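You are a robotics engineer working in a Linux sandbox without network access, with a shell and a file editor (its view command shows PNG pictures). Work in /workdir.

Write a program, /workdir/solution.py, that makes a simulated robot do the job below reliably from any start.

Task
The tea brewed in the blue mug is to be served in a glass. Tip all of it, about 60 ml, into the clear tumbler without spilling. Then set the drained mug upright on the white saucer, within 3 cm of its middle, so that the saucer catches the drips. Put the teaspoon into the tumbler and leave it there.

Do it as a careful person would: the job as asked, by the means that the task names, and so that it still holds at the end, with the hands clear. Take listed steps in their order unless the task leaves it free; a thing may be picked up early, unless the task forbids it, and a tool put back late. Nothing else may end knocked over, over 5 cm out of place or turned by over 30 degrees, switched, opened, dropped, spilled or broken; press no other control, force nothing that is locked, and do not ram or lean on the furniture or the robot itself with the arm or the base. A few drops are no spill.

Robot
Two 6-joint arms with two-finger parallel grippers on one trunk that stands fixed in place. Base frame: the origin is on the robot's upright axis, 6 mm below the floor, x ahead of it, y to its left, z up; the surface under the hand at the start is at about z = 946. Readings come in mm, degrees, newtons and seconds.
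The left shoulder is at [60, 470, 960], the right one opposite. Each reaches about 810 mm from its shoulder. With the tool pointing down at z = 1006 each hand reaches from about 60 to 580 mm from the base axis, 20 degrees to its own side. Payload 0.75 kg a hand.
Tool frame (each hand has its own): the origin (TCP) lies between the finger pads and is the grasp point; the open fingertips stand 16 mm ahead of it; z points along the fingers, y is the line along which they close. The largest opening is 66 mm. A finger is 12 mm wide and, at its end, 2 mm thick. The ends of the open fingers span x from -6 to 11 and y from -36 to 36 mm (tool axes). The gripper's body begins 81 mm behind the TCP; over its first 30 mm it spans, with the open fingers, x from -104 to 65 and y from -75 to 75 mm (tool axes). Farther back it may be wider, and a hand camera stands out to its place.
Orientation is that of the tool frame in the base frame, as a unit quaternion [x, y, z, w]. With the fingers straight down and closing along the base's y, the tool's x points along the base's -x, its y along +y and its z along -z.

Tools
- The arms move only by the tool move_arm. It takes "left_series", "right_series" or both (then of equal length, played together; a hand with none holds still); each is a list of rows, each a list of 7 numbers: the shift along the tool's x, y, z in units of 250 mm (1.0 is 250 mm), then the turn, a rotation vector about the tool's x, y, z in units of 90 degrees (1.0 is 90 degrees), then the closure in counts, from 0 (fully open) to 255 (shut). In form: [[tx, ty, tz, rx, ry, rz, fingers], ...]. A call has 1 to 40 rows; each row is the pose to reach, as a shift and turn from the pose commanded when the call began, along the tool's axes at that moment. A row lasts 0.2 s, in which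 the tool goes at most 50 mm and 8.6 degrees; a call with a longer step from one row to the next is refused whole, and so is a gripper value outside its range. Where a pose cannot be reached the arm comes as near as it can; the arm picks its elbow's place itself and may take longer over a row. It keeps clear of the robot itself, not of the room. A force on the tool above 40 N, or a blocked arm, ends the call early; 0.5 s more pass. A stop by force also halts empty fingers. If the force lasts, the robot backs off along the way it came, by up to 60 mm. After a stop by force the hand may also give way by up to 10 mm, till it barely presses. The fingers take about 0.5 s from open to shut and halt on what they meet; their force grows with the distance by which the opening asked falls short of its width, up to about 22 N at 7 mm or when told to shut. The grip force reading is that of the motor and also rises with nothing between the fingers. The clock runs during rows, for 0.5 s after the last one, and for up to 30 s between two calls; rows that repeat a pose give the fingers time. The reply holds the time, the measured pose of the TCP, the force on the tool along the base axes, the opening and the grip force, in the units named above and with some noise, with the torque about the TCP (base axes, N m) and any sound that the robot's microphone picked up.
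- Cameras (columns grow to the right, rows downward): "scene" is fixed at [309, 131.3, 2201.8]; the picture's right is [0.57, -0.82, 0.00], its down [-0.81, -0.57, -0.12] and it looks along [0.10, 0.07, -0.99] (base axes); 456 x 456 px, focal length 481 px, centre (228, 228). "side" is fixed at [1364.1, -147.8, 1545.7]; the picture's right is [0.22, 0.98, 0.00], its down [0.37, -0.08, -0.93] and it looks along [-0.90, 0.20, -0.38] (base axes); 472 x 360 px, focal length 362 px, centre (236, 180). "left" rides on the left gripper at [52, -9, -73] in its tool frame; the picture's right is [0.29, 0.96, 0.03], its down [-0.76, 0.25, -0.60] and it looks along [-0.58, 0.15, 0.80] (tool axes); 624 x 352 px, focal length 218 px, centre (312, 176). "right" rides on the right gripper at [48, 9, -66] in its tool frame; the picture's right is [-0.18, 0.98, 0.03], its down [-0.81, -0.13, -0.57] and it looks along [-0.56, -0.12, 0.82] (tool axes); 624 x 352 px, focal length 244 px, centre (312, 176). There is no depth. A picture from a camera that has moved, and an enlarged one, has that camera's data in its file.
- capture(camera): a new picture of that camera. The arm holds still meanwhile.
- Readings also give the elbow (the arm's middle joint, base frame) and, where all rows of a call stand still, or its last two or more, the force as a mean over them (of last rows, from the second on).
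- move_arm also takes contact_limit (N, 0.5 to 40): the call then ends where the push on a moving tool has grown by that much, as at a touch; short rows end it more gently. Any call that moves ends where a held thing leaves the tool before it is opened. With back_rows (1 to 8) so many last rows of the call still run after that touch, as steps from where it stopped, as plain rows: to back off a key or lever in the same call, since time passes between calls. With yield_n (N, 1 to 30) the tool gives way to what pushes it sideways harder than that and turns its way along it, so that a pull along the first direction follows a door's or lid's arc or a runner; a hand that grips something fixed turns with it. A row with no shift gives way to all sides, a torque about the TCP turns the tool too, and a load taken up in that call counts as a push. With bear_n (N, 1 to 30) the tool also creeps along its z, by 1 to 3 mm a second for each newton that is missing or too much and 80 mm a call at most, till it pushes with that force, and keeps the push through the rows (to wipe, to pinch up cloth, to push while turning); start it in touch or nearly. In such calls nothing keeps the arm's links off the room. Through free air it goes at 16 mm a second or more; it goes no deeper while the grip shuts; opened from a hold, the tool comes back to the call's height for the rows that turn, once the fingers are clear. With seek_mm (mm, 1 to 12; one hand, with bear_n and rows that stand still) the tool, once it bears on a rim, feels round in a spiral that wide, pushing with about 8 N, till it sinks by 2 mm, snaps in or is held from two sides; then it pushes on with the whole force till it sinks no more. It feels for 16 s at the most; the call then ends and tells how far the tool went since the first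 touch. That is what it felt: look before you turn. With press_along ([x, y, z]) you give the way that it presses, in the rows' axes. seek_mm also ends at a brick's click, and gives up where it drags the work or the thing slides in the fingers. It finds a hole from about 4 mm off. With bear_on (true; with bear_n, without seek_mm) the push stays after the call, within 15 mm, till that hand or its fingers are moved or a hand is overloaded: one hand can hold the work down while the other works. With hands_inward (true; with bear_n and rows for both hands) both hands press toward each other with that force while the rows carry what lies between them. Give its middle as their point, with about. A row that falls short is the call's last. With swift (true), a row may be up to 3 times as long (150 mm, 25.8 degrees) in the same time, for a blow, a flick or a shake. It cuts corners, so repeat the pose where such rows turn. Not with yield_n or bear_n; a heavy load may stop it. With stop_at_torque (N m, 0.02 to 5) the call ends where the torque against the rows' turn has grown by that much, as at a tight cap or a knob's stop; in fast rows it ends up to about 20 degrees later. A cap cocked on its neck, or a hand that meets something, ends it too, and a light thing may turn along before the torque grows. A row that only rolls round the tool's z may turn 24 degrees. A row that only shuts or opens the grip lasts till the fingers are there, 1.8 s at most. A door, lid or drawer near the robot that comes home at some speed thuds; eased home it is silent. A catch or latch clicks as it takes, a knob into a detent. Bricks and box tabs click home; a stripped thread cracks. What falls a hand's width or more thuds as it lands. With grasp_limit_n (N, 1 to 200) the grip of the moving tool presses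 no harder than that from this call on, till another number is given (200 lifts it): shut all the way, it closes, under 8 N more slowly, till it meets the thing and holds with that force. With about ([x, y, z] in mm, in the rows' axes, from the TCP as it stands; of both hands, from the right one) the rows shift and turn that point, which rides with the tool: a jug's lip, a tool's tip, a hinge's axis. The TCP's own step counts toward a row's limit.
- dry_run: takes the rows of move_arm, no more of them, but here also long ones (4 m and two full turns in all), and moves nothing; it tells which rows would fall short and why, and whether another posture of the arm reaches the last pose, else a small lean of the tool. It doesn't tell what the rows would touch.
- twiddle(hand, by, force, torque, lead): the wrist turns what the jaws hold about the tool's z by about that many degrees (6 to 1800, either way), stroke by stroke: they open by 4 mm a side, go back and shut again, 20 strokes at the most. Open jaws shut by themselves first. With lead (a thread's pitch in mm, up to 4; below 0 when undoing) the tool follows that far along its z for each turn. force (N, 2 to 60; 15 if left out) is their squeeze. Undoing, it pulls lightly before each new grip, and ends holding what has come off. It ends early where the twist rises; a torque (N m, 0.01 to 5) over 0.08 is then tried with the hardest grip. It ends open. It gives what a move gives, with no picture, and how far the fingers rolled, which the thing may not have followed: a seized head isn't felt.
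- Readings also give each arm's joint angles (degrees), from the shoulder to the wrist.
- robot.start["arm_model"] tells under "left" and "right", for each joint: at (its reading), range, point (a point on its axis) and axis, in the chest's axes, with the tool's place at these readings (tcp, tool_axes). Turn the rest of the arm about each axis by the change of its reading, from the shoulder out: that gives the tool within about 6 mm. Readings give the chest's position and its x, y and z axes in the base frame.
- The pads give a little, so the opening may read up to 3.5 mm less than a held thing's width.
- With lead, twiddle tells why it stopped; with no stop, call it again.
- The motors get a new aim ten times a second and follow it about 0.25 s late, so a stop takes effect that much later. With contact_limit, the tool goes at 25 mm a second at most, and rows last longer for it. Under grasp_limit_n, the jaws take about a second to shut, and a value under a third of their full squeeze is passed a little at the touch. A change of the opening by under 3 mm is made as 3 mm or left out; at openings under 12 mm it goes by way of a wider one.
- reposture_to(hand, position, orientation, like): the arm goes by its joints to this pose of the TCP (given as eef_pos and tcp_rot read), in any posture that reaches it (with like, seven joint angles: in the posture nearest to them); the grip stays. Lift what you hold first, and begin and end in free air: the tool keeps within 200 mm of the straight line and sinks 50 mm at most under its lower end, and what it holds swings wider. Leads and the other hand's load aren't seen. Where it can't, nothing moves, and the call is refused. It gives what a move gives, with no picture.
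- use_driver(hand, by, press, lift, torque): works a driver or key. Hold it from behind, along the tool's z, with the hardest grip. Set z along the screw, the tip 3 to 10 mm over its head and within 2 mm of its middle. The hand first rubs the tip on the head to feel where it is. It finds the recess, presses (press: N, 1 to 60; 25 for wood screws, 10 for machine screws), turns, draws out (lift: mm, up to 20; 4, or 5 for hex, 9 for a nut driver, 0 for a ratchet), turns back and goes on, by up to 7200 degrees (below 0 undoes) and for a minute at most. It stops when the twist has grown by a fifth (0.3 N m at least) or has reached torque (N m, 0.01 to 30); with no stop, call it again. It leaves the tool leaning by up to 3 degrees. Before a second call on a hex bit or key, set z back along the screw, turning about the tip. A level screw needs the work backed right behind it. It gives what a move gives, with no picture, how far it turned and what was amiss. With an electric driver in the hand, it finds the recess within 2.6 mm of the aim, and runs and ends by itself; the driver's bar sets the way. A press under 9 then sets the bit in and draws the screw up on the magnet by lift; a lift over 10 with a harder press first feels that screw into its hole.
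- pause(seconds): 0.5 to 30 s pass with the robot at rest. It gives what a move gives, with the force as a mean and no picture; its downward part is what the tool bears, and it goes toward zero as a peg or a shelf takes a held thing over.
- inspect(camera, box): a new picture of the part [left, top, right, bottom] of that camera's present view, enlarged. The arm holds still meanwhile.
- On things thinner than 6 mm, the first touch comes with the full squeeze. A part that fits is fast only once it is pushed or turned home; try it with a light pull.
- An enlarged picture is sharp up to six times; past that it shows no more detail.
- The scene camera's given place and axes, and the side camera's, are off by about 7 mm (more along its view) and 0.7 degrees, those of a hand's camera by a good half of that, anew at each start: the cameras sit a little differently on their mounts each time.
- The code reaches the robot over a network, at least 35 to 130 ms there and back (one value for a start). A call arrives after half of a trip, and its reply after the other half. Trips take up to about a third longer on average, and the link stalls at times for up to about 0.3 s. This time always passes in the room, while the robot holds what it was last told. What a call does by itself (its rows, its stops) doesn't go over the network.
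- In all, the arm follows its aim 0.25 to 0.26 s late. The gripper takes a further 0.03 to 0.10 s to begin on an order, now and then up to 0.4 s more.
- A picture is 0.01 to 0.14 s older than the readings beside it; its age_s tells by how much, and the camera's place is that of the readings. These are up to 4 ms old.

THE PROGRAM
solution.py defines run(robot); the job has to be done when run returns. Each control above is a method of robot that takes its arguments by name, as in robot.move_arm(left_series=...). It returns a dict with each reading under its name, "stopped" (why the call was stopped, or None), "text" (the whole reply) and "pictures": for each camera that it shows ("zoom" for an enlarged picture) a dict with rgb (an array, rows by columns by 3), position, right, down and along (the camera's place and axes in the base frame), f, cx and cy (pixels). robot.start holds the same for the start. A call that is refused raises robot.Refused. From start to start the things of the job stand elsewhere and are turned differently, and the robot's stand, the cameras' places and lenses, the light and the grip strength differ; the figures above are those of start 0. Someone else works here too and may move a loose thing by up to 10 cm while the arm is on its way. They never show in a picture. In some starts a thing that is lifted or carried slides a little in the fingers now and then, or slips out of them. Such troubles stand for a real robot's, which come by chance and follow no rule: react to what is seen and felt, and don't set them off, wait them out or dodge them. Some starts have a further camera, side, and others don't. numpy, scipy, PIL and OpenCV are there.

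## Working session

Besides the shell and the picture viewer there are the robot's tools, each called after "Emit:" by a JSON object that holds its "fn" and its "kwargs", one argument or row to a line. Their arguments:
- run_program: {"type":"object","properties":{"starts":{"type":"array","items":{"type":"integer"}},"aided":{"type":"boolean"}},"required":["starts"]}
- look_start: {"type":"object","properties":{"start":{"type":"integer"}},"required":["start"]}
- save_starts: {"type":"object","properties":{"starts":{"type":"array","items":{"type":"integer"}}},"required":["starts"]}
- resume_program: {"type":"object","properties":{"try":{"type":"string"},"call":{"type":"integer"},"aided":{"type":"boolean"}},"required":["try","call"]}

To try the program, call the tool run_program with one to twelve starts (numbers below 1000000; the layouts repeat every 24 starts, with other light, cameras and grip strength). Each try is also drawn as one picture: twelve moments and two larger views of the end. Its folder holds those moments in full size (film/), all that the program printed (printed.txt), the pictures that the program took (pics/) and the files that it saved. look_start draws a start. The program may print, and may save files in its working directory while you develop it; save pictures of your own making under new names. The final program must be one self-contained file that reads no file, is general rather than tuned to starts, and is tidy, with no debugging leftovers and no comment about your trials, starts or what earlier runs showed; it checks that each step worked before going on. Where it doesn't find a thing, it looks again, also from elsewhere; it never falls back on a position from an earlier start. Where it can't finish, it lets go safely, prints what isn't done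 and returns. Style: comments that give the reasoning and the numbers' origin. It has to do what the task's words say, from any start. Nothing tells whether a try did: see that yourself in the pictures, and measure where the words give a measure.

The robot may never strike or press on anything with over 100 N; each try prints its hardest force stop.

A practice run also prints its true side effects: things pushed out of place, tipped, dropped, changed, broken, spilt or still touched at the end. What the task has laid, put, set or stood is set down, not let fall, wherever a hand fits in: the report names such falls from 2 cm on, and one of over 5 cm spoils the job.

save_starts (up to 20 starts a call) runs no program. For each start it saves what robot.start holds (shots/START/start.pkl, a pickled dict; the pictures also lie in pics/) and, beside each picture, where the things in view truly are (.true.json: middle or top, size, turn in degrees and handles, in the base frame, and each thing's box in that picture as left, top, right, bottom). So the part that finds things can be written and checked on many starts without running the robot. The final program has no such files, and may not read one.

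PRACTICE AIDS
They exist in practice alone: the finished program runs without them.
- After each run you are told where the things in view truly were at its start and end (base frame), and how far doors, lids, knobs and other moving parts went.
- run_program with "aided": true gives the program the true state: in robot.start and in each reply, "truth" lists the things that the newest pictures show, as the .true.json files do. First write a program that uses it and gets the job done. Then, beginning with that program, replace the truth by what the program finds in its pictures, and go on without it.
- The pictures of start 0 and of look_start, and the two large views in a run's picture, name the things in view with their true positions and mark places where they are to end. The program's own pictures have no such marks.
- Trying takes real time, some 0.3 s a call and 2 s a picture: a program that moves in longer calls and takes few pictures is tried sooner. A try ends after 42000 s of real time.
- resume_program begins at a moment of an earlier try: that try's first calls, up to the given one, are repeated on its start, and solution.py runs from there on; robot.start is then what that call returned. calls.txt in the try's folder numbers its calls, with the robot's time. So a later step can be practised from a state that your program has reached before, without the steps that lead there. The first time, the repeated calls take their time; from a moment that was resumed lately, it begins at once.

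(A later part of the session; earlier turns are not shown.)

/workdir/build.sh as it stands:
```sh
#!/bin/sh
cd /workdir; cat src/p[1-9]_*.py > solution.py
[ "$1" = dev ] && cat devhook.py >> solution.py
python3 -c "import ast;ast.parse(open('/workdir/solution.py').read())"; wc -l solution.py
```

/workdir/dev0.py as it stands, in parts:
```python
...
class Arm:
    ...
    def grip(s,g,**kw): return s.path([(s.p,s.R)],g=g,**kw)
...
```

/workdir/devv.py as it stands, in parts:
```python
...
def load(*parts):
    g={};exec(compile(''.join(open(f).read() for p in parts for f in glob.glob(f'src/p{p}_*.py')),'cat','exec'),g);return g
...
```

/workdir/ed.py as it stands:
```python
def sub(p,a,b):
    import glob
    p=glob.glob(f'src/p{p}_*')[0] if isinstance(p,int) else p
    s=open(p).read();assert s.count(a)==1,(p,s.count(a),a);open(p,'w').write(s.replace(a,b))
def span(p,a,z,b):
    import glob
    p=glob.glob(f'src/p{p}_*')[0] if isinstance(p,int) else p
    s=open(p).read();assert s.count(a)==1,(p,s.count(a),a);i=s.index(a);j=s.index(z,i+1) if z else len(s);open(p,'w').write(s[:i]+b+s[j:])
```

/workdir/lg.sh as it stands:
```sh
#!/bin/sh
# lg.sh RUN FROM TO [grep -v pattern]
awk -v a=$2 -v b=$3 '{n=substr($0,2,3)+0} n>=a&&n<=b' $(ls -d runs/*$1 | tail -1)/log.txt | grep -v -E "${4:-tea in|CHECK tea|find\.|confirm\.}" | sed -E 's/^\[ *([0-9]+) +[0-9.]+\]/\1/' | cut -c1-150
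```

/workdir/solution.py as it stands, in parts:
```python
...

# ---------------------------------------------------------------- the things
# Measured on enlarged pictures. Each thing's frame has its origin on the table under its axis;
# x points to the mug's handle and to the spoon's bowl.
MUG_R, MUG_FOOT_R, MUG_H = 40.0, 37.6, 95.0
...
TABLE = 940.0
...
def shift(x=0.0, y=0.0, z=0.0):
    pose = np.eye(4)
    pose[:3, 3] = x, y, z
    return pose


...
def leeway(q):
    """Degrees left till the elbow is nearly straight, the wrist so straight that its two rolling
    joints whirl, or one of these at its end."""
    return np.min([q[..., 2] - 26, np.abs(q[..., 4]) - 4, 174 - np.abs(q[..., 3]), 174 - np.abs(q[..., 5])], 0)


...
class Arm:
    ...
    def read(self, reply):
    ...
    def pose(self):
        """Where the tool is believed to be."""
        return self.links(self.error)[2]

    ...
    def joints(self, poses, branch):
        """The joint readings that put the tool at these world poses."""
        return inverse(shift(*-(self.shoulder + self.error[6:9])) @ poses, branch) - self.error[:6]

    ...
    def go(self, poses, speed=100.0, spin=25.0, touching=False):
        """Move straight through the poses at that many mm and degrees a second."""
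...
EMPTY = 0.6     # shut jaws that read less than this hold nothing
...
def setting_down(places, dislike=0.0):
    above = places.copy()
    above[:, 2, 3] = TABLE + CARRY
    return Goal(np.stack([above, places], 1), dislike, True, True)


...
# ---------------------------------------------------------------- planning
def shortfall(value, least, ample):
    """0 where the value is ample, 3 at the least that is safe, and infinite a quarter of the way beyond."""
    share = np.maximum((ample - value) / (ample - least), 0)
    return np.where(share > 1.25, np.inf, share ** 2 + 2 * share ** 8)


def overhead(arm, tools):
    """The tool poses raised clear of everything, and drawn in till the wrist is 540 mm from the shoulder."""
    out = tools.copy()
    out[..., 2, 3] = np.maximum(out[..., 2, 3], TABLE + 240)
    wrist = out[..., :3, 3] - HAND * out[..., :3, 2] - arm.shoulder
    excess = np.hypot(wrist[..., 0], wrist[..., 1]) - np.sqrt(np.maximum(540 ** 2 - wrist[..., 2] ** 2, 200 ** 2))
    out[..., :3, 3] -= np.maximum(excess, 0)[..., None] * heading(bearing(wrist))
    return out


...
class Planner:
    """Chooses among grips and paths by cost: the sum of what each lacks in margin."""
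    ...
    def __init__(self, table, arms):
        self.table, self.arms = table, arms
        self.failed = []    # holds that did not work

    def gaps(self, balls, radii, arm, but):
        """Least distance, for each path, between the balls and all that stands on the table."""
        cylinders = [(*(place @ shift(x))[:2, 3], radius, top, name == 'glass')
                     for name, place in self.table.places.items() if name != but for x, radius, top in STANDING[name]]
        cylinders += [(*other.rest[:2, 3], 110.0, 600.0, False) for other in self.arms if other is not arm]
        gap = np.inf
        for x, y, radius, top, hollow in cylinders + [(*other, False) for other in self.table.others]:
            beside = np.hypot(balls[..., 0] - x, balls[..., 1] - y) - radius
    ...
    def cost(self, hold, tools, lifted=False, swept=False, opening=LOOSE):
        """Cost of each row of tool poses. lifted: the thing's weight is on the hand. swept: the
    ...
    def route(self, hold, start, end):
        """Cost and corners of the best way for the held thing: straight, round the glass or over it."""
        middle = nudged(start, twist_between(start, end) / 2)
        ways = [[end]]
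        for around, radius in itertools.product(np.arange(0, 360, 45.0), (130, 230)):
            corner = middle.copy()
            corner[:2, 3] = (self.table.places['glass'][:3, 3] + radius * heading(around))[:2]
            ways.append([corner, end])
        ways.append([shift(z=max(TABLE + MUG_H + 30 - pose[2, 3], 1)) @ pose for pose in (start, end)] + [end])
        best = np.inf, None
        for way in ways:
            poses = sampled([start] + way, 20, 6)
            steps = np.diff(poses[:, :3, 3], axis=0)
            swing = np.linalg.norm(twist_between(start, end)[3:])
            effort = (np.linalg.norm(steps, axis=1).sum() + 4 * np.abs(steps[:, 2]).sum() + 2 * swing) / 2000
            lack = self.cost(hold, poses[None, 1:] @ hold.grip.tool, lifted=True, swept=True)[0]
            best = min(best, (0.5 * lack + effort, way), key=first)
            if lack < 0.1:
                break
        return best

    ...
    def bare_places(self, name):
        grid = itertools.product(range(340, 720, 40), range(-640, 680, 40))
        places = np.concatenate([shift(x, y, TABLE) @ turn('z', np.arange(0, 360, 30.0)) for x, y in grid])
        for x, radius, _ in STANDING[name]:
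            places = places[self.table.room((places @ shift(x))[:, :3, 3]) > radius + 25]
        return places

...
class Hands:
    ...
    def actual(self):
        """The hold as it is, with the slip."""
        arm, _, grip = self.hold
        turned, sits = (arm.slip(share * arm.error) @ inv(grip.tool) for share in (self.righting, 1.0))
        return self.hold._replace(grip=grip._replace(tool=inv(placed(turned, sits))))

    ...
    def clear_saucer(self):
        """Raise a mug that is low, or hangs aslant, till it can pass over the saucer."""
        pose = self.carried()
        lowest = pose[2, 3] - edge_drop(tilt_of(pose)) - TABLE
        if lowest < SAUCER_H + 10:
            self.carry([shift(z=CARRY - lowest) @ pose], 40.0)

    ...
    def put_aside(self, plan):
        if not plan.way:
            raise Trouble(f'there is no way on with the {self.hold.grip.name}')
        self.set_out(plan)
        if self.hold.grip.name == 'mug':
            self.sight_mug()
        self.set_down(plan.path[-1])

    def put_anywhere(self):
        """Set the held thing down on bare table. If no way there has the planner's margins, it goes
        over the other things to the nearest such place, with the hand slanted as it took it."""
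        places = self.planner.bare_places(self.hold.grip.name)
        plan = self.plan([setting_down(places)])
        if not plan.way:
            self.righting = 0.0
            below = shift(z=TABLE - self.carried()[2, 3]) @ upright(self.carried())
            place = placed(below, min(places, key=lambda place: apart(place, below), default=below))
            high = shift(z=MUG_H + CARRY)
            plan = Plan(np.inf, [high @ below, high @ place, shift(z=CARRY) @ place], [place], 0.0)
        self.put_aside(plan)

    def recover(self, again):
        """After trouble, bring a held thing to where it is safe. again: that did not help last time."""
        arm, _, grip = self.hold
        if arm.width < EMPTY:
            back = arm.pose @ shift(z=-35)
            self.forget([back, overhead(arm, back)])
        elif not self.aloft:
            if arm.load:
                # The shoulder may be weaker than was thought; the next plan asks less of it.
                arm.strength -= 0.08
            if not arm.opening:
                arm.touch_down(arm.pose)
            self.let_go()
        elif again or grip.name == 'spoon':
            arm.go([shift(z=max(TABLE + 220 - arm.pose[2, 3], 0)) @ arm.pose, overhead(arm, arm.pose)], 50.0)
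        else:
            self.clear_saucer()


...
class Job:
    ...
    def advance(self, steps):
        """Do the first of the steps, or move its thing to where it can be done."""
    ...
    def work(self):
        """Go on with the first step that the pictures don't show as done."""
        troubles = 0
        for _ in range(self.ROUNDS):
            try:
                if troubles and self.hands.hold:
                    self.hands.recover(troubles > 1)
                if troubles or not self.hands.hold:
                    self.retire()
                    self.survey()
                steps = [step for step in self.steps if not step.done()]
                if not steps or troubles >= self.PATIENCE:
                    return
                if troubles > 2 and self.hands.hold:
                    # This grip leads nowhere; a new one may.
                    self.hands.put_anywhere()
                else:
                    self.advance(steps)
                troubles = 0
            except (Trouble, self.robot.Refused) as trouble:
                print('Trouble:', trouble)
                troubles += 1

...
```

Emit:
{"fn": "run_program", "kwargs": {
  "starts": [5035,47,116,68,33,108,44,102,5028,97],
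  "aided": true
}}

```text
start 5035: the program ran to its end; ended at 251 s after 210 calls; force stops 0; side effects: none; picture: runs/045_start5035/film.png
truly, at the start (base frame, mm): blue mug middle [648.0, -266.0, 997.0], turned -79.0 degrees; tumbler middle [616.0, -145.0, 995.0], turned 137.0 degrees; saucer middle [402.0, -190.0, 959.0], turned -166.0 degrees; teaspoon middle [450.0, 116.0, 956.0], turned 72.0 degrees; bamboo trivet middle [459.0, -552.0, 953.0], turned -93.0 degrees
truly, at the end (base frame, mm): blue mug middle [395.0, -208.0, 1003.0], turned -134.0 degrees; tumbler middle [616.0, -145.0, 995.0], turned 137.0 degrees; saucer middle [402.0, -190.0, 959.0], turned -166.0 degrees; teaspoon middle [626.0, -137.0, 1017.0], turned -138.0 degrees; bamboo trivet middle [459.0, -552.0, 953.0], turned -93.0 degrees
truly, parts that move: near cable flap turns from 0 (shut) to 100 (open) degrees: -0 at the start, -0 to -0 on the way, -0 at the end; far cable flap turns from 0 (shut) to 100 (open) degrees: -0 at the start, -0 to -0 on the way, -0 at the end
Trouble: the right arm stopped in row 5 (right hand): the held thing left the tool; the commanded pose is now the measured one
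Done.
clock 250.1 calls 210

start 47: the program ran to its end; ended at 242 s after 196 calls; force stops 0; side effects: none; picture: runs/045_start47/film.png
truly, at the start (base frame, mm): blue mug middle [617.0, -306.0, 996.0], turned -85.0 degrees; tumbler middle [666.0, -161.0, 995.0], turned -111.0 degrees; saucer middle [381.0, -297.0, 959.0], turned 127.0 degrees; teaspoon middle [512.0, 163.0, 956.0], turned -45.0 degrees; bamboo trivet middle [405.0, -647.0, 953.0], turned -99.0 degrees
truly, at the end (base frame, mm): blue mug middle [376.0, -311.0, 1002.0], turned -111.0 degrees; tumbler middle [666.0, -161.0, 995.0], turned -111.0 degrees; saucer middle [381.0, -297.0, 959.0], turned 127.0 degrees; teaspoon middle [670.0, -149.0, 1016.0], turned -99.0 degrees; bamboo trivet middle [405.0, -647.0, 953.0], turned -99.0 degrees
truly, parts that move: near cable flap turns from 0 (shut) to 100 (open) degrees: -0 at the start, -0 to -0 on the way, -0 at the end; far cable flap turns from 0 (shut) to 100 (open) degrees: -0 at the start, -0 to -0 on the way, -0 at the end
Trouble: the spoon is no longer where it was
Done.
clock 241.2 calls 196

start 116: the program ran to its end; ended at 318 s after 280 calls; force stops 0; side effects: none; picture: runs/045_start116/film.png
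truly, at the start (base frame, mm): blue mug middle [710.0, -170.0, 996.0], turned -91.0 degrees; tumbler middle [586.0, 66.0, 995.0], turned 12.0 degrees; saucer middle [538.0, -181.0, 959.0], turned 162.0 degrees; teaspoon middle [445.0, 119.0, 956.0], turned -15.0 degrees; bamboo trivet middle [470.0, -477.0, 953.0], turned -100.0 degrees; milk jug middle [614.0, 542.0, 999.0], turned 76.0 degrees; sugar bowl lid middle [723.0, 479.0, 1025.0], turned -138.0 degrees
truly, at the end (base frame, mm): blue mug middle [523.0, -183.0, 1003.0], turned -169.0 degrees; tumbler middle [586.0, 66.0, 995.0], turned 12.0 degrees; saucer middle [538.0, -181.0, 959.0], turned 162.0 degrees; teaspoon middle [596.0, 56.0, 1016.0], turned 149.0 degrees; bamboo trivet middle [470.0, -477.0, 953.0], turned -100.0 degrees; milk jug middle [614.0, 542.0, 999.0], turned 76.0 degrees
truly, parts that move: near cable flap turns from 0 (shut) to 100 (open) degrees: -0 at the start, -0 to -0 on the way, -0 at the end; far cable flap turns from 0 (shut) to 100 (open) degrees: -0 at the start, -0 to -0 on the way, -0 at the end
Trouble: the mug is no longer where it was
Done.
clock 317.4 calls 280

start 68: the program ran to its end; ended at 282 s after 231 calls; force stops 0; side effects: none; picture: runs/045_start68/film.png
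truly, at the start (base frame, mm): blue mug middle [710.0, -170.0, 996.0], turned -91.0 degrees; tumbler middle [586.0, 66.0, 995.0], turned 12.0 degrees; saucer middle [538.0, -181.0, 959.0], turned 162.0 degrees; teaspoon middle [445.0, 119.0, 956.0], turned -15.0 degrees; bamboo trivet middle [470.0, -477.0, 953.0], turned -100.0 degrees; milk jug middle [614.0, 542.0, 999.0], turned 76.0 degrees; sugar bowl lid middle [723.0, 479.0, 1025.0], turned -138.0 degrees
truly, at the end (base frame, mm): blue mug middle [517.0, -189.0, 1003.0], turned -177.0 degrees; tumbler middle [586.0, 66.0, 995.0], turned 12.0 degrees; saucer middle [538.0, -181.0, 959.0], turned 162.0 degrees; teaspoon middle [596.0, 57.0, 1016.0], turned 152.0 degrees; bamboo trivet middle [470.0, -477.0, 953.0], turned -100.0 degrees; milk jug middle [614.0, 542.0, 999.0], turned 76.0 degrees
truly, parts that move: near cable flap turns from 0 (shut) to 100 (open) degrees: -0 at the start, -0 to -0 on the way, -0 at the end; far cable flap turns from 0 (shut) to 100 (open) degrees: -0 at the start, -0 to -0 on the way, -0 at the end
Trouble: the mug is no longer where it was
Done.
clock 281.8 calls 231

start 33: the program ran to its end; ended at 215 s after 172 calls; force stops 0; side effects: none; picture: runs/045_start33/film.png
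truly, at the start (base frame, mm): blue mug middle [663.0, -91.0, 980.0], turned -77.0 degrees; tumbler middle [515.0, 117.0, 979.0], turned 51.0 degrees; saucer middle [454.0, -138.0, 943.0], turned 112.0 degrees; teaspoon middle [490.0, 289.0, 940.0], turned 136.0 degrees; bamboo trivet middle [514.0, -480.0, 937.0], turned -75.0 degrees; milk jug middle [610.0, 585.0, 983.0], turned 152.0 degrees
truly, at the end (base frame, mm): blue mug middle [434.0, -142.0, 986.0], turned 177.0 degrees; tumbler middle [515.0, 117.0, 979.0], turned 51.0 degrees; saucer middle [454.0, -138.0, 943.0], turned 112.0 degrees; teaspoon middle [522.0, 106.0, 1000.0], turned 120.0 degrees; bamboo trivet middle [514.0, -480.0, 937.0], turned -75.0 degrees; milk jug middle [610.0, 585.0, 983.0], turned 152.0 degrees
truly, parts that move: near cable flap turns from 0 (shut) to 100 (open) degrees: -0 at the start, -0 to -0 on the way, -0 at the end; far cable flap turns from 0 (shut) to 100 (open) degrees: -0 at the start, -0 to -0 on the way, -0 at the end
Done.
clock 214.1 calls 172

start 108: the program ran to its end; ended at 261 s after 211 calls; force stops 0; side effects: none; picture: runs/045_start108/film.png
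truly, at the start (base frame, mm): blue mug middle [695.0, -179.0, 991.0], turned -94.0 degrees; tumbler middle [620.0, 87.0, 990.0], turned 73.0 degrees; saucer middle [413.0, -181.0, 954.0], turned 109.0 degrees; teaspoon middle [472.0, 152.0, 951.0], turned 86.0 degrees; bamboo trivet middle [459.0, -568.0, 948.0], turned -65.0 degrees; milk jug middle [649.0, 586.0, 994.0], turned 61.0 degrees
truly, at the end (base frame, mm): blue mug middle [395.0, -181.0, 998.0], turned 169.0 degrees; tumbler middle [620.0, 87.0, 990.0], turned 73.0 degrees; saucer middle [413.0, -181.0, 954.0], turned 109.0 degrees; teaspoon middle [627.0, 76.0, 1011.0], turned 110.0 degrees; bamboo trivet middle [459.0, -568.0, 948.0], turned -65.0 degrees; milk jug middle [649.0, 586.0, 994.0], turned 61.0 degrees
truly, parts that move: near cable flap turns from 0 (shut) to 100 (open) degrees: -0 at the start, -0 to -0 on the way, -0 at the end; far cable flap turns from 0 (shut) to 100 (open) degrees: -0 at the start, -0 to -0 on the way, -0 at the end
Trouble: the left arm stopped in row 7 (left hand): the held thing left the tool; the commanded pose is now the measured one
Done.
clock 260.3 calls 211

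start 44: the program ran to its end; ended at 307 s after 263 calls; force stops 0; side effects: none; picture: runs/045_start44/film.png
truly, at the start (base frame, mm): blue mug middle [710.0, -170.0, 996.0], turned -91.0 degrees; tumbler middle [586.0, 66.0, 995.0], turned 12.0 degrees; saucer middle [538.0, -181.0, 959.0], turned 162.0 degrees; teaspoon middle [445.0, 119.0, 956.0], turned -15.0 degrees; bamboo trivet middle [470.0, -477.0, 953.0], turned -100.0 degrees; milk jug middle [614.0, 542.0, 999.0], turned 76.0 degrees; sugar bowl lid middle [723.0, 479.0, 1025.0], turned -138.0 degrees
truly, at the end (base frame, mm): blue mug middle [520.0, -180.0, 1003.0], turned 177.0 degrees; tumbler middle [586.0, 66.0, 995.0], turned 12.0 degrees; saucer middle [538.0, -181.0, 959.0], turned 162.0 degrees; teaspoon middle [596.0, 56.0, 1016.0], turned 152.0 degrees; bamboo trivet middle [470.0, -477.0, 953.0], turned -100.0 degrees; milk jug middle [614.0, 542.0, 999.0], turned 76.0 degrees; sugar bowl lid middle [723.0, 479.0, 1025.0], turned -138.0 degrees
truly, parts that move: near cable flap turns from 0 (shut) to 100 (open) degrees: -0 at the start, -0 to -0 on the way, -0 at the end; far cable flap turns from 0 (shut) to 100 (open) degrees: -0 at the start, -0 to -0 on the way, -0 at the end
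Done.
clock 306.7 calls 263

start 102: the program ran to its end; ended at 156 s after 130 calls; force stops 0; side effects: none; picture: runs/045_start102/film.png
truly, at the start (base frame, mm): blue mug middle [665.0, -438.0, 981.0], turned -92.0 degrees; tumbler middle [492.0, -361.0, 979.0], turned 13.0 degrees; saucer middle [392.0, -550.0, 943.0], turned 10.0 degrees; teaspoon middle [374.0, -224.0, 941.0], turned -172.0 degrees; milk jug middle [646.0, 307.0, 983.0], turned 123.0 degrees
truly, at the end (base frame, mm): blue mug middle [406.0, -565.0, 987.0], turned -47.0 degrees; tumbler middle [492.0, -361.0, 979.0], turned 13.0 degrees; saucer middle [392.0, -550.0, 943.0], turned 10.0 degrees; teaspoon middle [502.0, -369.0, 1001.0], turned 144.0 degrees; milk jug middle [646.0, 307.0, 983.0], turned 123.0 degrees
truly, parts that move: near cable flap turns from 0 (shut) to 100 (open) degrees: -0 at the start, -0 to -0 on the way, -0 at the end; far cable flap turns from 0 (shut) to 100 (open) degrees: -0 at the start, -0 to -0 on the way, -0 at the end
Done.
clock 154.6 calls 130

start 5028: the program ran to its end; ended at 282 s after 221 calls; force stops 0; side effects: none; picture: runs/045_start5028/film.png
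truly, at the start (base frame, mm): blue mug middle [695.0, -179.0, 991.0], turned -94.0 degrees; tumbler middle [620.0, 87.0, 990.0], turned 73.0 degrees; saucer middle [413.0, -181.0, 954.0], turned 109.0 degrees; teaspoon middle [472.0, 152.0, 951.0], turned 86.0 degrees; bamboo trivet middle [459.0, -568.0, 948.0], turned -65.0 degrees; milk jug middle [649.0, 586.0, 994.0], turned 61.0 degrees
truly, at the end (base frame, mm): blue mug middle [403.0, -160.0, 998.0], turned 116.0 degrees; tumbler middle [620.0, 87.0, 990.0], turned 73.0 degrees; saucer middle [413.0, -181.0, 954.0], turned 109.0 degrees; teaspoon middle [632.0, 83.0, 1012.0], turned 153.0 degrees; bamboo trivet middle [459.0, -568.0, 948.0], turned -65.0 degrees; milk jug middle [649.0, 586.0, 994.0], turned 61.0 degrees
truly, parts that move: near cable flap turns from 0 (shut) to 100 (open) degrees: -0 at the start, -0 to -0 on the way, -0 at the end; far cable flap turns from 0 (shut) to 100 (open) degrees: -0 at the start, -0 to -0 on the way, -0 at the end
Done.
clock 281.4 calls 221

start 97: the program ran to its end; ended at 190 s after 170 calls; force stops 0; side effects: none; picture: runs/045_start97/film.png
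truly, at the start (base frame, mm): blue mug middle [544.0, -25.0, 979.0], turned -78.0 degrees; tumbler middle [537.0, 158.0, 978.0], turned 82.0 degrees; saucer middle [358.0, -39.0, 942.0], turned 72.0 degrees; teaspoon middle [517.0, 267.0, 939.0], turned -131.0 degrees; bamboo trivet middle [412.0, -430.0, 936.0], turned -69.0 degrees; milk jug middle [601.0, 636.0, 982.0], turned 132.0 degrees
truly, at the end (base frame, mm): blue mug middle [345.0, -57.0, 986.0], turned -117.0 degrees; tumbler middle [537.0, 158.0, 978.0], turned 82.0 degrees; saucer middle [358.0, -39.0, 942.0], turned 72.0 degrees; teaspoon middle [550.0, 161.0, 999.0], turned 173.0 degrees; bamboo trivet middle [412.0, -430.0, 936.0], turned -69.0 degrees
truly, parts that move: near cable flap turns from 0 (shut) to 100 (open) degrees: -0 at the start, -0 to -0 on the way, -0 at the end; far cable flap turns from 0 (shut) to 100 (open) degrees: -0 at the start, -0 to -0 on the way, -0 at the end
Done.
clock 189.9 calls 170
```

```bash
cd /workdir && ./build.sh dev && cat >> solution.py <<'E'

_on=Planner.onward;_blk={}
def _onw(s,hold,start,goals,bound=np.inf):
    j=_S['job'];H=j.hands.hold
    if H and j.drained:
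        if _blk.setdefault(H.grip.name,H) is H: return bound,None,None
    return _on(s,hold,start,goals,bound)
Planner.onward=_onw
E
```

```text
1922 solution.py
```

Emit:
{"fn": "run_program", "kwargs": {
  "starts": [2,14,47],
  "aided": true
}}

```text
start 2: the program ran to its end; ended at 187 s after 160 calls; force stops 0; side effects: teaspoon is still touched; picture: runs/046_start2/film.png
truly, at the start (base frame, mm): blue mug middle [721.0, -164.0, 989.0], turned -91.0 degrees; tumbler middle [469.0, 118.0, 988.0], turned 150.0 degrees; saucer middle [582.0, -173.0, 952.0], turned -177.0 degrees; teaspoon middle [535.0, 309.0, 949.0], turned -180.0 degrees; bamboo trivet middle [428.0, -533.0, 946.0], turned -137.0 degrees
truly, at the end (base frame, mm): blue mug middle [578.0, -189.0, 995.0], turned -98.0 degrees; tumbler middle [469.0, 118.0, 988.0], turned 150.0 degrees; saucer middle [582.0, -173.0, 952.0], turned -177.0 degrees; teaspoon middle [536.0, 306.0, 1000.0], turned -179.0 degrees; sugar bowl lid middle [786.0, 349.0, 1018.0], turned -53.0 degrees; sugar bowl middle [786.0, 349.0, 974.0], turned -53.0 degrees; bamboo trivet middle [428.0, -533.0, 946.0], turned -137.0 degrees; milk jug middle [794.0, 522.0, 992.0], turned 52.0 degrees
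truly, parts that move: near cable flap turns from 0 (shut) to 100 (open) degrees: -0 at the start, -0 to -0 on the way, -0 at the end; far cable flap turns from 0 (shut) to 100 (open) degrees: -0 at the start, -0 to -0 on the way, -0 at the end
Trouble: there is no way on with the mug
Trouble: there is no way on with the mug
Trouble: there is no way on with the mug
Trouble: there is no way on with the spoon
Trouble: the left arm cannot go that way
Trouble: the left arm cannot go that way
Trouble: the left arm cannot go that way
Trouble: the left arm cannot go that way
Trouble: the left arm cannot go that way
Trouble: the left arm cannot go that way
Trouble: the left arm cannot go that way
Trouble: the left arm cannot go that way
Trouble: the left arm cannot go that way
Trouble: the left arm cannot go that way
Trouble: the left arm cannot go that way
Trouble: the left arm cannot go that way
Trouble: the left arm cannot go that way
Trouble: the left arm cannot go that way
Trouble: the left arm cannot go that way
Trouble: the left arm cannot go that way
Trouble: the left arm cannot go that way
Trouble: the left arm cannot go that way
Trouble: the left arm cannot go that way
Trouble: the left arm cannot go that way
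Trouble: the left arm cannot go that way
Trouble: the left arm cannot go that way
Trouble: the left arm cannot go that way
Trouble: the left arm cannot go that way
Not done: put the spoon into the tumbler
clock 186.6 calls 160

start 14: the program ran to its end; ended at 71 s after 82 calls; force stops 0; side effects: blue mug is still touched; picture: runs/046_start14/film.png
truly, at the start (base frame, mm): blue mug middle [613.0, 249.0, 994.0], turned -80.0 degrees; tumbler middle [640.0, 437.0, 993.0], turned -108.0 degrees; saucer middle [468.0, 30.0, 957.0], turned 11.0 degrees; teaspoon middle [423.0, 515.0, 954.0], turned 69.0 degrees; bamboo trivet middle [491.0, -192.0, 950.0], turned -62.0 degrees
truly, at the end (base frame, mm): blue mug middle [610.0, 315.0, 1185.0], turned -84.0 degrees; tumbler middle [640.0, 437.0, 993.0], turned -108.0 degrees; saucer middle [468.0, 30.0, 957.0], turned 11.0 degrees; teaspoon middle [423.0, 515.0, 954.0], turned 69.0 degrees; near cable flap middle [894.0, 329.0, 944.0], turned to -0.0 degrees (shut 0.0, open 100.0); bamboo trivet middle [491.0, -192.0, 950.0], turned -62.0 degrees; far cable flap middle [973.0, 334.0, 944.0], turned to -0.0 degrees (shut 0.0, open 100.0)
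truly, parts that move: near cable flap turns from 0 (shut) to 100 (open) degrees: -0 at the start, -0 to -0 on the way, -0 at the end; far cable flap turns from 0 (shut) to 100 (open) degrees: -0 at the start, -0 to -0 on the way, -0 at the end
Trouble: there is no way on with the mug
Trouble: there is no way on with the mug
Trouble: there is no way on with the mug
Trouble: the left arm cannot go that way
Trouble: the left arm cannot go that way
Trouble: the left arm cannot go that way
Trouble: the left arm cannot go that way
Trouble: the left arm cannot go that way
Trouble: the left arm cannot go that way
Not done: set the mug on the saucer; put the spoon into the tumbler
clock 69.8 calls 82

start 47: the program ran to its end; ended at 418 s after 356 calls; force stops 0; side effects: none; picture: runs/046_start47/film.png
truly, at the start (base frame, mm): blue mug middle [617.0, -306.0, 996.0], turned -85.0 degrees; tumbler middle [666.0, -161.0, 995.0], turned -111.0 degrees; saucer middle [381.0, -297.0, 959.0], turned 127.0 degrees; teaspoon middle [512.0, 163.0, 956.0], turned -45.0 degrees; bamboo trivet middle [405.0, -647.0, 953.0], turned -99.0 degrees
truly, at the end (base frame, mm): blue mug middle [379.0, -312.0, 1002.0], turned -108.0 degrees; tumbler middle [666.0, -161.0, 995.0], turned -111.0 degrees; saucer middle [381.0, -297.0, 959.0], turned 127.0 degrees; teaspoon middle [678.0, -157.0, 1016.0], turned -159.0 degrees; bamboo trivet middle [405.0, -647.0, 953.0], turned -99.0 degrees
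truly, parts that move: near cable flap turns from 0 (shut) to 100 (open) degrees: -0 at the start, -0 to -0 on the way, -0 at the end; far cable flap turns from 0 (shut) to 100 (open) degrees: -0 at the start, -0 to -0 on the way, -0 at the end
Trouble: the right arm fell short of its aim
Trouble: there is no way on with the mug
Trouble: there is no way on with the mug
Trouble: there is no way on with the mug
Trouble: there is no way on with the spoon
Trouble: there is no way on with the spoon
Trouble: there is no way on with the spoon
Trouble: the right arm stopped in row 6 (right hand): the held thing left the tool; the commanded pose is now the measured one
Done.
clock 417.1 calls 356
```

```bash
cd /workdir && grep -B7 -A12 -m1 "STOPPED" runs/046_start47/log.txt | cut -c1-170; echo; grep -B9 -m1 "cannot go" runs/046_start2/log.txt | cut -c1-170; grep HOLD runs/046_start2/log.txt; echo; grep " move \|cannot go\|HOLD" runs/046_start14/log.txt | tail -11 | head -6| cut -c1-170; python3 - <<'E'
import pickle
for n,k,t in pickle.load(open('/workdir/runs/046_start47/texts.pkl','rb')):
    if 'out of reach' in t: print(n,t[:420])
E
```

```text
[287  329.7]  open 16.0 15.7
[288  330.7]  move r 2 at [403 -50 954] off [2.2 1.3 3.7 0.5 -0.4 -0.1] q [53 29 68 -6 71 22] w 15.7 T
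[289  332.1]  move r 4 at [403 -50 954] off [2.2 1.4 7.7 0.5 -0.5 0] q [53 29 68 -6 71 22] w 15.4 T
[291  334.2]    TRUTH teaspoon [414, -38, 956] 31 13 [945, 967] [[398, -49, 956]]
[291  334.2]  open 0.0 5.8
[292  335.3] == lift
[293  337.6]    TRUTH teaspoon [408, -53, 956] 33 18 [944, 968] [[392, -64, 956]]
[293  337.6] STOPPED move_arm stopped in row 6 (right hand): the held thing left the tool; the commanded pose is now the measured one
[294  338.4]  move r 7 at [391 -68 992] off [5.5 3.0 -10.5 0 -0.2 -0.1] q [53 24 69 -6 75 21] w 0.0 
[294  338.4] TROUBLE in carry the right arm stopped in row 6 (right hand): the held thing left the tool; the commanded pose is now the measured one
[294  338.4] == recover
[295  340.0]  move r 5 at [384 -72 1026] off [0.7 0.9 0.5 0.2 -0.1 -0.1] q [53 22 66 -6 81 22] w 0.0 
[296  342.8]  move r 11 at [314 -166 1181] off [2.0 0.9 1.1 0.5 -0.3 -0.2] q [53 3 63 -6 103 20] w 0.0 
[297  345.0]  open 66.0 66.1
[298  346.8]  swing r at [299 -470 1158] off [-0.7 0.1 0.8 0 -0.4 -0.1] q [1 -21 90 -1 112 3]
[298  346.8] == survey
[300  346.8]   fit 110 find.examine v1.00 s0.83 pale [-1.2 -1.5 -5.4 0 0 0.0]
[300  346.8] find saucer ('[386.7 -296.4 940.0]', '0.0', 'above', '-5.4')
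[301  346.8]   fit 111 find.examine v1.00 s0.95 dark [0.2 0.6 0.3 0 0 0.0]
[301  346.8] find glass ('[670.3 -159.7 940.0]', '0.0', 'above', '0.3')

[160  186.6]    TRUTH teaspoon [536, 306, 999] -179 4 [990, 1008] [[555, 307, 999]]
[160  186.6]  move l 6 at [549 303 1009] off [1.8 -0.7 5.1 -0.2 -1.0 0] q [-27 25 67 20 81 -26] w 5.0 
[160  186.6]   held spoon [541.3 305.5 996.9] tilt 1.0 yaw 179.9 TRUE-BELIEF [-1.8 -1.7 0.1] TIP [-2 -6 1]
[160  186.6] plan inf 1.0 None
[160  186.6] plan inf 1.0 None
[160  186.6] == put_aside
[160  186.6] TROUBLE in put_aside there is no way on with the spoon
[160  186.6] == recover
[160  186.6]  move l 30 at [549 303 1009] off [118.8 -58.0 -170.8 0 0 0.0] q [-27 25 67 20 81 -26] w 5.0 
[160  186.6] TROUBLE in recover the left arm cannot go that way
[  6    0.0] HOLD right 1 mug p[68 8 43] z[-0.2 0.82 -0.54] x[-0.28 -0.57 -0.77] serves=True
[ 80   95.0] HOLD right -1 mug p[69 8 44] z[-0.17 0.87 -0.46] x[-0.3 -0.48 -0.82] serves=True
[130  147.8] HOLD left 1 spoon p[-8 3 19] z[-0.24 -0.23 -0.94] x[0.97 06 -0.23] serves=True

[ 67   63.0]  move l 16 at [621 265 1179] off [-97.1 13.3 152.4 -6.4 -6.1 0.0] q [-31 19 64 52 53 -44] w 7.6 
[ 67   63.0] TROUBLE in carry the left arm cannot go that way
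[ 68   65.3]  move l 2 at [621 265 1180] off [0.2 0 -0.4 -0.7 -0.4 0.4] q [-31 19 64 52 53 -45] w 7.6 
[ 72   65.3]  move l 16 at [621 265 1180] off [-97.5 13.1 153.3 -7.1 -6.6 0.0] q [-31 19 64 52 53 -45] w 7.6 
[ 72   65.3] TROUBLE in carry the left arm cannot go that way
[ 73   67.5]  move l 2 at [622 264 1181] off [0.4 -0.3 0.6 -0.9 -0.4 0.3] q [-31 19 64 52 52 -46] w 7.6 
33 clock: 26.8
left_eef_pos: [300.2, 469.1, 1158.2]
left_tcp_rot: [0.0, 1.0, -0.001, -0.002]
left_ft_force: [0.6, -2.1, 0.6]
left_ft_torque: [0.05, 0.01, 0.06]
left_grip_width: 66.1
left_grasp_force: 0.0
left_joint angles: [0.1, -19.3, 0.0, 90.9, 0.1, 108.8, 0.1]
left_elbow: [17.1, 470.0, 1262.8]
right_eef_pos: [717.5, -336.1, 1053.3]
right_tcp_rot: [0.054, 0.818, 0.11, 0.562]
right_ft_force: [24.1, 9.7, -8.1]
right_ft_
```

```bash
cd /workdir && ./lg.sh 046_start47 25 48 "find\|tea\|CHECK" | cut -c1-170; python3 - <<'E'
import pickle
for n,k,t in pickle.load(open('/workdir/runs/046_start47/texts.pkl','rb')):
    if 'out of reach' in t: i=t.index('out of reach');print(n,t[i-80:i+250])
E
grep -l "fell short\|cannot go" runs/0[234]*/printed.txt | tr '\n' ' '
```

```text
25 == lift
26    TRUTH blue mug [620, -309, 1043] -77 2 [994, 1092] [[633, -361, 1051]]
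26  move r 6 at [636 -356 1030] off [2.1 -0.9 2.3 -0.7 -1.3 0.4] q [5 16 90 50 28 -36] w 9.3 
26   held mug [629.2 -362.9 1042.3] tilt 1.4 yaw -74.8 TRUE-BELIEF [8.2 3.2 -0.3]
27   fit 14 lift.sight_mug v1.00 s0.91 blue [0.6 2.2 4.1 0.6 0.8 -1.0]
27   learn right d [4.8 -1.2 -0.5 0.6 0.1 -0.8] res [0.3 0.3 0.1 0.4 -0.5 1.6] slip [-0.8 0 2.2 2.3 2.5 1.5] sc 5.1
27   held mug [636.5 -363.0 1041.7] tilt 2.2 yaw -77.3 TRUE-BELIEF [0.8 3.3 0.3]
27 plan 0.89 1.0 (2, '[696 -229 1122]')
28   fit 15 confirm.examine v1.00 s0.97 dark [-0.2 -0.7 -1.6 0 0 0]
29    TRUTH blue mug [694, -283, 1044] -71 13 [983, 1104] [[712, -331, 1058]]
29  move r 6 at [718 -330 1036] off [-2.0 0.5 7.5 -0.4 -1.3 0.8] q [9 30 70 27 24 -8] w 8.1 
29   held mug [712.2 -335.3 1047.4] tilt 1.3 yaw -84.2 TRUE-BELIEF [4.2 5.6 1.6]
29 == pour
30    TRUTH blue mug [696, -282, 1041] -71 13 [980, 1102] [[715, -331, 1056]]
30  move r 1 at [720 -330 1034] off [0.4 0.9 5.2 -0.7 -1.3 0.7] q [9 30 69 26 23 -7] w 8.1 
30   held mug [714.5 -334.8 1045.2] tilt 1.5 yaw -84.3 TRUE-BELIEF [4.8 5.1 1.8]
31   fit 16 pour.sight_mug v1.00 s0.89 blue [0.8 2.2 4.5 1.5 2.4 0.0]
31   learn right d [0.1 0.3 0 0.1 0 0.1] res [1.0 1.7 0.9 -0.3 0.5 0.8] slip [-0.5 0.1 2.2 0.1 15.6 -9.0] sc 6.1
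31   held mug [717.4 -333.6 1046.7] tilt 12.0 yaw -72.1 TRUE-BELIEF [1.9 3.9 0.3]
32   fit 17 confirm.examine v1.00 s0.97 dark [-0.1 -0.5 -1.1 0 0 0]
33    TRUTH blue mug [706, -284, 1047] -81 14 [987, 1108] [[713, -333, 1068]]
34  move r 18 at [721 -331 1045] off [15.9 -41.9 -69.6 27.4 13.9 1.6] q [13 28 77 -48 8 64] w 8.1 
34 TROUBLE in carry the right arm fell short of its aim
35    TRUTH blue mug [695, -284, 1038] -71 13 [977, 1100] [[713, -332, 1054]]
35  move r 4 at [719 -331 1031] off [-0.9 -0.2 2.9 -0.9 -1.0 0.3] q [9 30 70 25 23 -6] w 8.1 
35 == recover
35 == survey
36    TRUTH blue mug [695, -283, 1039] -71 13 [977, 1100] [[713, -332, 1054]]
37   fit 18 find.examine v1.00 s1.00 pale [-2.2 -2.6 -5.8 0 0 0.0]
37 find saucer ('[386.6 -296.5 940.0]', '0.0', 'above', '-5.8')
38   fit 19 find.examine v1.00 s0.97 dark [0.2 0.5 0.3 0 0 0.0]
38 find glass ('[670.3 -159.7 940.0]', '0.0', 'above', '0.3')
39    TRUTH blue mug [695, -283, 1040] -72 14 [979, 1102] [[713, -331, 1055]]
39   fit 20 find.examine v1.00 s0.92 detail [2.0 -0.1 9.4 0 0 0.7]
39 find spoon ('[517.5 163.4 940.0]', '-45.3', 'above', '9.4')
39   tea in mug
39 CHECK tea_shows 0.882361888885498
39   tea in glass
39 CHECK tea_shows 0.028729915618896484
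39 == advance
39 plan 3.94 1.0 (3, '[683 -233 1122]')
39 plan 2.0 0.5 (2, '[500 -400 946]')
40   fit 21 confirm.examine v1.00 s0.97 dark [-0.1 -0.5 -1.1 0 0 0]
41    TRUTH blue mug [680, -288, 1045] -110 1 [996, 1094] [[662, -338, 1053]]
41  move r 18 at [670 -333 1027] off [-1.8 1.3 -1.5 -0.9 -0.1 0] q [24 25 85 -89 38 131] w 7.8 
41   held mug [662.7 -335.1 1038.5] tilt 0.9 yaw -110.0 TRUE-BELIEF [3.7 -1.6 5.5]
41 == pour
42    TRUTH blue mug [682, -289, 1047] -110 1 [998, 1095] [[664, -339, 1055]]
42  move r 1 at [673 -334 1028] off [1.0 0.2 -0.2 -0.3 -0.5 0.1] q [23 25 85 -89 37 131] w 7.8 
42   held mug [665.4 -336.3 1039.8] tilt 0.6 yaw -109.9 TRUE-BELIEF [2.9 -1.4 6.2]
43   fit 22 pour.sight_mug v1.00 s0.89 blue [-0.1 2.7 5.4 0.2 -0.7 0.0]
43   learn right d [1.2 -4.7 2.9 0.1 -0.4 -0.9] res [0.2 1.1 2.3 0 0.2 0.5] slip [-0.8 0.4 3.1 0.2 17.1 -8.7] sc 7.0
43   held mug [667.8 -341.3 1043.0] tilt 0.7 yaw -110.4 TRUE-BELIEF [0.6 3.5 3.0]
44   fit 23 confirm.examine v1.00 s0.97 dark [-0.1 -0.5 -1.1 0 0 0]
45    TRUTH blue mug [668, -252, 1092] -111 42 [1011, 1173] [[653, -285, 1132]]
45  move r 17 at [664 -294 1108] off [0.5 -1.2 -2.0 0.4 0 0] q [31 28 80 -110 56 107] w 7.2 
45   held mug [656.1 -287.7 1117.7] tilt 44.7 yaw -119.1 TRUE-BELIEF [1.2 4.0 5.3]
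46   fit 24 pour.sight_mug v1.00 s0.92 blue [-0.4 1.9 4.2 -0.9 -0.7 0.2]
46   learn right d [-0.9 1.1 0.9 0.4 -0.1 0.1] res [-0.1 1.8 3.9 0.1 1.1 0.3] slip [-1.5 0.3 2.9 -3.0 21.5 -9.6] sc 7.0
46   held mug [655.5 -287.2 1120.4] tilt 42.4 yaw -113.1 TRUE-BELIEF [1.8 3.5 2.6]
47   fit 25 confirm.examine v0.99 s0.96 dark [0.2 -1.1 -1.1 0 0 0]
48    TRUTH blue mug [670, -238, 1101] -123 54 [1017, 1185] [[648, -263, 1144]]
48  move r 5 at [660 -273 1122] off [-0.3 0.6 -1.2 0.4 0 0.1] q [32 32 78 -121 63 105] w 7.2 
48   held mug [651.7 -265.0 1131.5] tilt 54.6 yaw -124.8 TRUE-BELIEF [0.7 3.3 3.5]
33 1, 0.0, 76.3, -43.7, 8.0, 60.2]
right_elbow: [249.1, -426.1, 1196.9]
right hand out of reach, approached as far as the arm can: row 6 (row 6: the arm can't take that pose from this posture; short by 6.0 mm and 2.0 degrees)
right joints allow a turn about the tool's z of: [120.0, -240.0]
chest position: [0.3, 0.2, 960.2]
chest ax
runs/027_start44/printed.txt runs/035_start68/printed.txt runs/046_start14/printed.txt runs/046_start2/printed.txt runs/046_start47/printed.txt 
```

```bash
cd /workdir && PYTHONPATH=. python3 - <<'E'
from ed import *
span(5,"def shortfall(value","def overhead(","")
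sub(5,"""        self.failed = []    # holds that did not work
""",'''        self.failed = []        # holds that did not work
        self.cornered = False   # whether margins may be given up because there is no other way

    def lack(self, value, least, ample):
        """0 where the value is ample, 3 at the least that is safe, and infinite a quarter of the way
        beyond. Half of the way beyond lie the joints' real limits."""
        share = np.maximum((ample - value) / (ample - least), 0)
        return np.where(share > (1.5 if self.cornered else 1.25), np.inf, share ** 2 + 2 * share ** 8)
''')
import glob
p=glob.glob('src/p5*')[0];s=open(p).read().replace('shortfall(','self.lack(')
s=s.replace("""            lack = self.cost(hold, poses[None, 1:] @ hold.grip.tool, lifted=True, swept=True)[0]
            best = min(best, (0.5 * lack + effort, way), key=first)
            if lack < 0.1:""","""            cost = self.cost(hold, poses[None, 1:] @ hold.grip.tool, lifted=True, swept=True)[0]
            best = min(best, (0.5 * cost + effort, way), key=first)
            if cost < 0.1:""")
open(p,'w').write(s)
span(6,"    def put_anywhere(self):","        arm, _, grip = self.hold\n        if arm.width < EMPTY:\n            back",'''    def put_anywhere(self):
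        """Set the held thing down on bare table, if need be by a way without margins."""
        goals = [setting_down(self.planner.bare_places(self.hold.grip.name))]
        self.planner.cornered = True
        plan = self.plan(goals)
        self.planner.cornered = False
        self.put_aside(plan)

    def recover(self, troubles):
        """Bring a held thing to where it is safe. The more troubles in a row, the farther back to begin."""
''')
span(6,"        elif again or grip.name == 'spoon':","\n\n# ------------------------------------------------",'''        elif troubles == 1 and grip.name == 'mug':
            self.clear_saucer()
        elif troubles <= 2:
            # Straight up as far as the arm reaches, for the spoon may be in the glass.
            rungs = (shift(z=z) @ arm.pose for z in np.arange(10, TABLE + 220 - arm.pose[2, 3], 10))
            able = itertools.takewhile(lambda rung: leeway(arm.joints(rung, arm.branch)) > 10, rungs)
            arm.go([*able, overhead(arm, arm.pose)], 60.0)
        else:
            self.put_anywhere()
''')
sub(6,"""                if troubles > 2 and self.hands.hold:
                    # This grip leads nowhere; a new one may.
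                    self.hands.put_anywhere()
                else:
                    self.advance(steps)
""","""                self.advance(steps)
""")
sub(6,"recover(troubles > 1)","recover(troubles)")
E
cat > fault.py <<'E'

_on=Planner.onward;_blk={}
def _onw(s,hold,start,goals,bound=np.inf):
    j=_S['job'];H=j.hands.hold
    if H and j.drained and not s.cornered:
        if _blk.setdefault(H.grip.name,H) is H: return bound,None,None
    return _on(s,hold,start,goals,bound)
Planner.onward=_onw
E
./build.sh dev; cat fault.py >> solution.py; grep -n "self.lack" src/p5*; awk 'length>120{print FILENAME": "FNR}' src/*.py
```

```text
1919 solution.py
170:        cost = (self.lack(high[1], 67, 58) + 2 * self.lack(low[2], 42, 64) + self.lack(high[2], 160, 145)
171:                + self.lack((branch * q[..., 4]).min(1), 11 + 3 * load, 25 + 7 * load)
172:                + self.lack(low[4], -99, -88) + self.lack(high[4], 120, 110)
173:                + self.lack(np.abs(q[..., [3, 5]]).max((1, 2)), 165, 145)
174:                + self.lack(sag(q, load)[0].max(1), arm.strength, arm.strength - 0.2))
192:        cost[able] += 2 * self.lack(gap, 6, 26) + self.lack(floor, 8, 22)
```

Emit:
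{"fn": "run_program", "kwargs": {
  "starts": [2,14,11,6],
  "aided": true
}}

```text
start 2: the program ran to its end; ended at 351 s after 296 calls; force stops 0; side effects: none; picture: runs/047_start2/film.png
truly, at the start (base frame, mm): blue mug middle [721.0, -164.0, 989.0], turned -91.0 degrees; tumbler middle [469.0, 118.0, 988.0], turned 150.0 degrees; saucer middle [582.0, -173.0, 952.0], turned -177.0 degrees; teaspoon middle [535.0, 309.0, 949.0], turned -180.0 degrees; bamboo trivet middle [428.0, -533.0, 946.0], turned -137.0 degrees
truly, at the end (base frame, mm): blue mug middle [593.0, -187.0, 995.0], turned -49.0 degrees; tumbler middle [469.0, 118.0, 988.0], turned 150.0 degrees; saucer middle [582.0, -173.0, 952.0], turned -177.0 degrees; teaspoon middle [483.0, 120.0, 1009.0], turned -157.0 degrees; bamboo trivet middle [428.0, -533.0, 946.0], turned -137.0 degrees
truly, parts that move: near cable flap turns from 0 (shut) to 100 (open) degrees: -0 at the start, -0 to -0 on the way, -0 at the end; far cable flap turns from 0 (shut) to 100 (open) degrees: -0 at the start, -0 to -0 on the way, -0 at the end
Trouble: there is no way on with the mug
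Trouble: there is no way on with the mug
Trouble: there is no way on with the mug
Trouble: there is no way on with the spoon
Trouble: there is no way on with the spoon
Trouble: there is no way on with the spoon
Done.
clock 350.2 calls 296

start 14: the program ran to its end; ended at 255 s after 237 calls; force stops 0; side effects: none; picture: runs/047_start14/film.png
truly, at the start (base frame, mm): blue mug middle [613.0, 249.0, 994.0], turned -80.0 degrees; tumbler middle [640.0, 437.0, 993.0], turned -108.0 degrees; saucer middle [468.0, 30.0, 957.0], turned 11.0 degrees; teaspoon middle [423.0, 515.0, 954.0], turned 69.0 degrees; bamboo trivet middle [491.0, -192.0, 950.0], turned -62.0 degrees
truly, at the end (base frame, mm): blue mug middle [461.0, 11.0, 1000.0], turned -119.0 degrees; tumbler middle [640.0, 437.0, 993.0], turned -108.0 degrees; saucer middle [468.0, 30.0, 957.0], turned 11.0 degrees; teaspoon middle [651.0, 432.0, 1014.0], turned 166.0 degrees; bamboo trivet middle [491.0, -192.0, 950.0], turned -62.0 degrees
truly, parts that move: near cable flap turns from 0 (shut) to 100 (open) degrees: -0 at the start, -0 to -0 on the way, -0 at the end; far cable flap turns from 0 (shut) to 100 (open) degrees: -0 at the start, -0 to -0 on the way, -0 at the end
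Trouble: there is no way on with the mug
Trouble: there is no way on with the mug
Trouble: there is no way on with the mug
Trouble: there is no way on with the spoon
Trouble: there is no way on with the spoon
Trouble: there is no way on with the spoon
Done.
clock 254.2 calls 237

start 11: the program ran to its end; ended at 294 s after 252 calls; force stops 0; side effects: none; picture: runs/047_start11/film.png
truly, at the start (base frame, mm): blue mug middle [705.0, 166.0, 995.0], turned -109.0 degrees; tumbler middle [703.0, 302.0, 994.0], turned 30.0 degrees; saucer middle [382.0, 52.0, 958.0], turned -124.0 degrees; teaspoon middle [625.0, 491.0, 955.0], turned -53.0 degrees; bamboo trivet middle [448.0, -263.0, 952.0], turned -133.0 degrees
truly, at the end (base frame, mm): blue mug middle [379.0, 33.0, 1001.0], turned -97.0 degrees; tumbler middle [703.0, 302.0, 994.0], turned 30.0 degrees; saucer middle [382.0, 52.0, 958.0], turned -124.0 degrees; teaspoon middle [716.0, 303.0, 1015.0], turned -168.0 degrees; bamboo trivet middle [448.0, -263.0, 952.0], turned -133.0 degrees
truly, parts that move: near cable flap turns from 0 (shut) to 100 (open) degrees: -0 at the start, -0 to -0 on the way, -0 at the end; far cable flap turns from 0 (shut) to 100 (open) degrees: -0 at the start, -0 to -0 on the way, -0 at the end
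Trouble: there is no way on with the mug
Trouble: there is no way on with the mug
Trouble: there is no way on with the mug
Trouble: the left hand does not see the spoon where it should be
Trouble: there is no way on with the spoon
Trouble: there is no way on with the spoon
Done.
clock 293.7 calls 252

start 6: the program ran to its end; ended at 319 s after 283 calls; force stops 0; side effects: none; picture: runs/047_start6/film.png
truly, at the start (base frame, mm): blue mug middle [665.0, -438.0, 981.0], turned -92.0 degrees; tumbler middle [492.0, -361.0, 979.0], turned 13.0 degrees; saucer middle [392.0, -550.0, 943.0], turned 10.0 degrees; teaspoon middle [374.0, -224.0, 941.0], turned -172.0 degrees; milk jug middle [646.0, 307.0, 983.0], turned 123.0 degrees
truly, at the end (base frame, mm): blue mug middle [406.0, -564.0, 987.0], turned -47.0 degrees; tumbler middle [492.0, -361.0, 979.0], turned 13.0 degrees; saucer middle [392.0, -550.0, 943.0], turned 10.0 degrees; teaspoon middle [493.0, -347.0, 1001.0], turned -78.0 degrees; milk jug middle [646.0, 307.0, 983.0], turned 123.0 degrees
truly, parts that move: near cable flap turns from 0 (shut) to 100 (open) degrees: -0 at the start, -0 to -0 on the way, -0 at the end; far cable flap turns from 0 (shut) to 100 (open) degrees: -0 at the start, -0 to -0 on the way, -0 at the end
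Trouble: there is no way on with the mug
Trouble: there is no way on with the mug
Trouble: there is no way on with the mug
Trouble: the mug is no longer where it was
Trouble: there is no way on with the spoon
Trouble: the right arm stopped in row 9 (right hand): the held thing left the tool; the commanded pose is now the measured one
Done.
clock 318.2 calls 283
```

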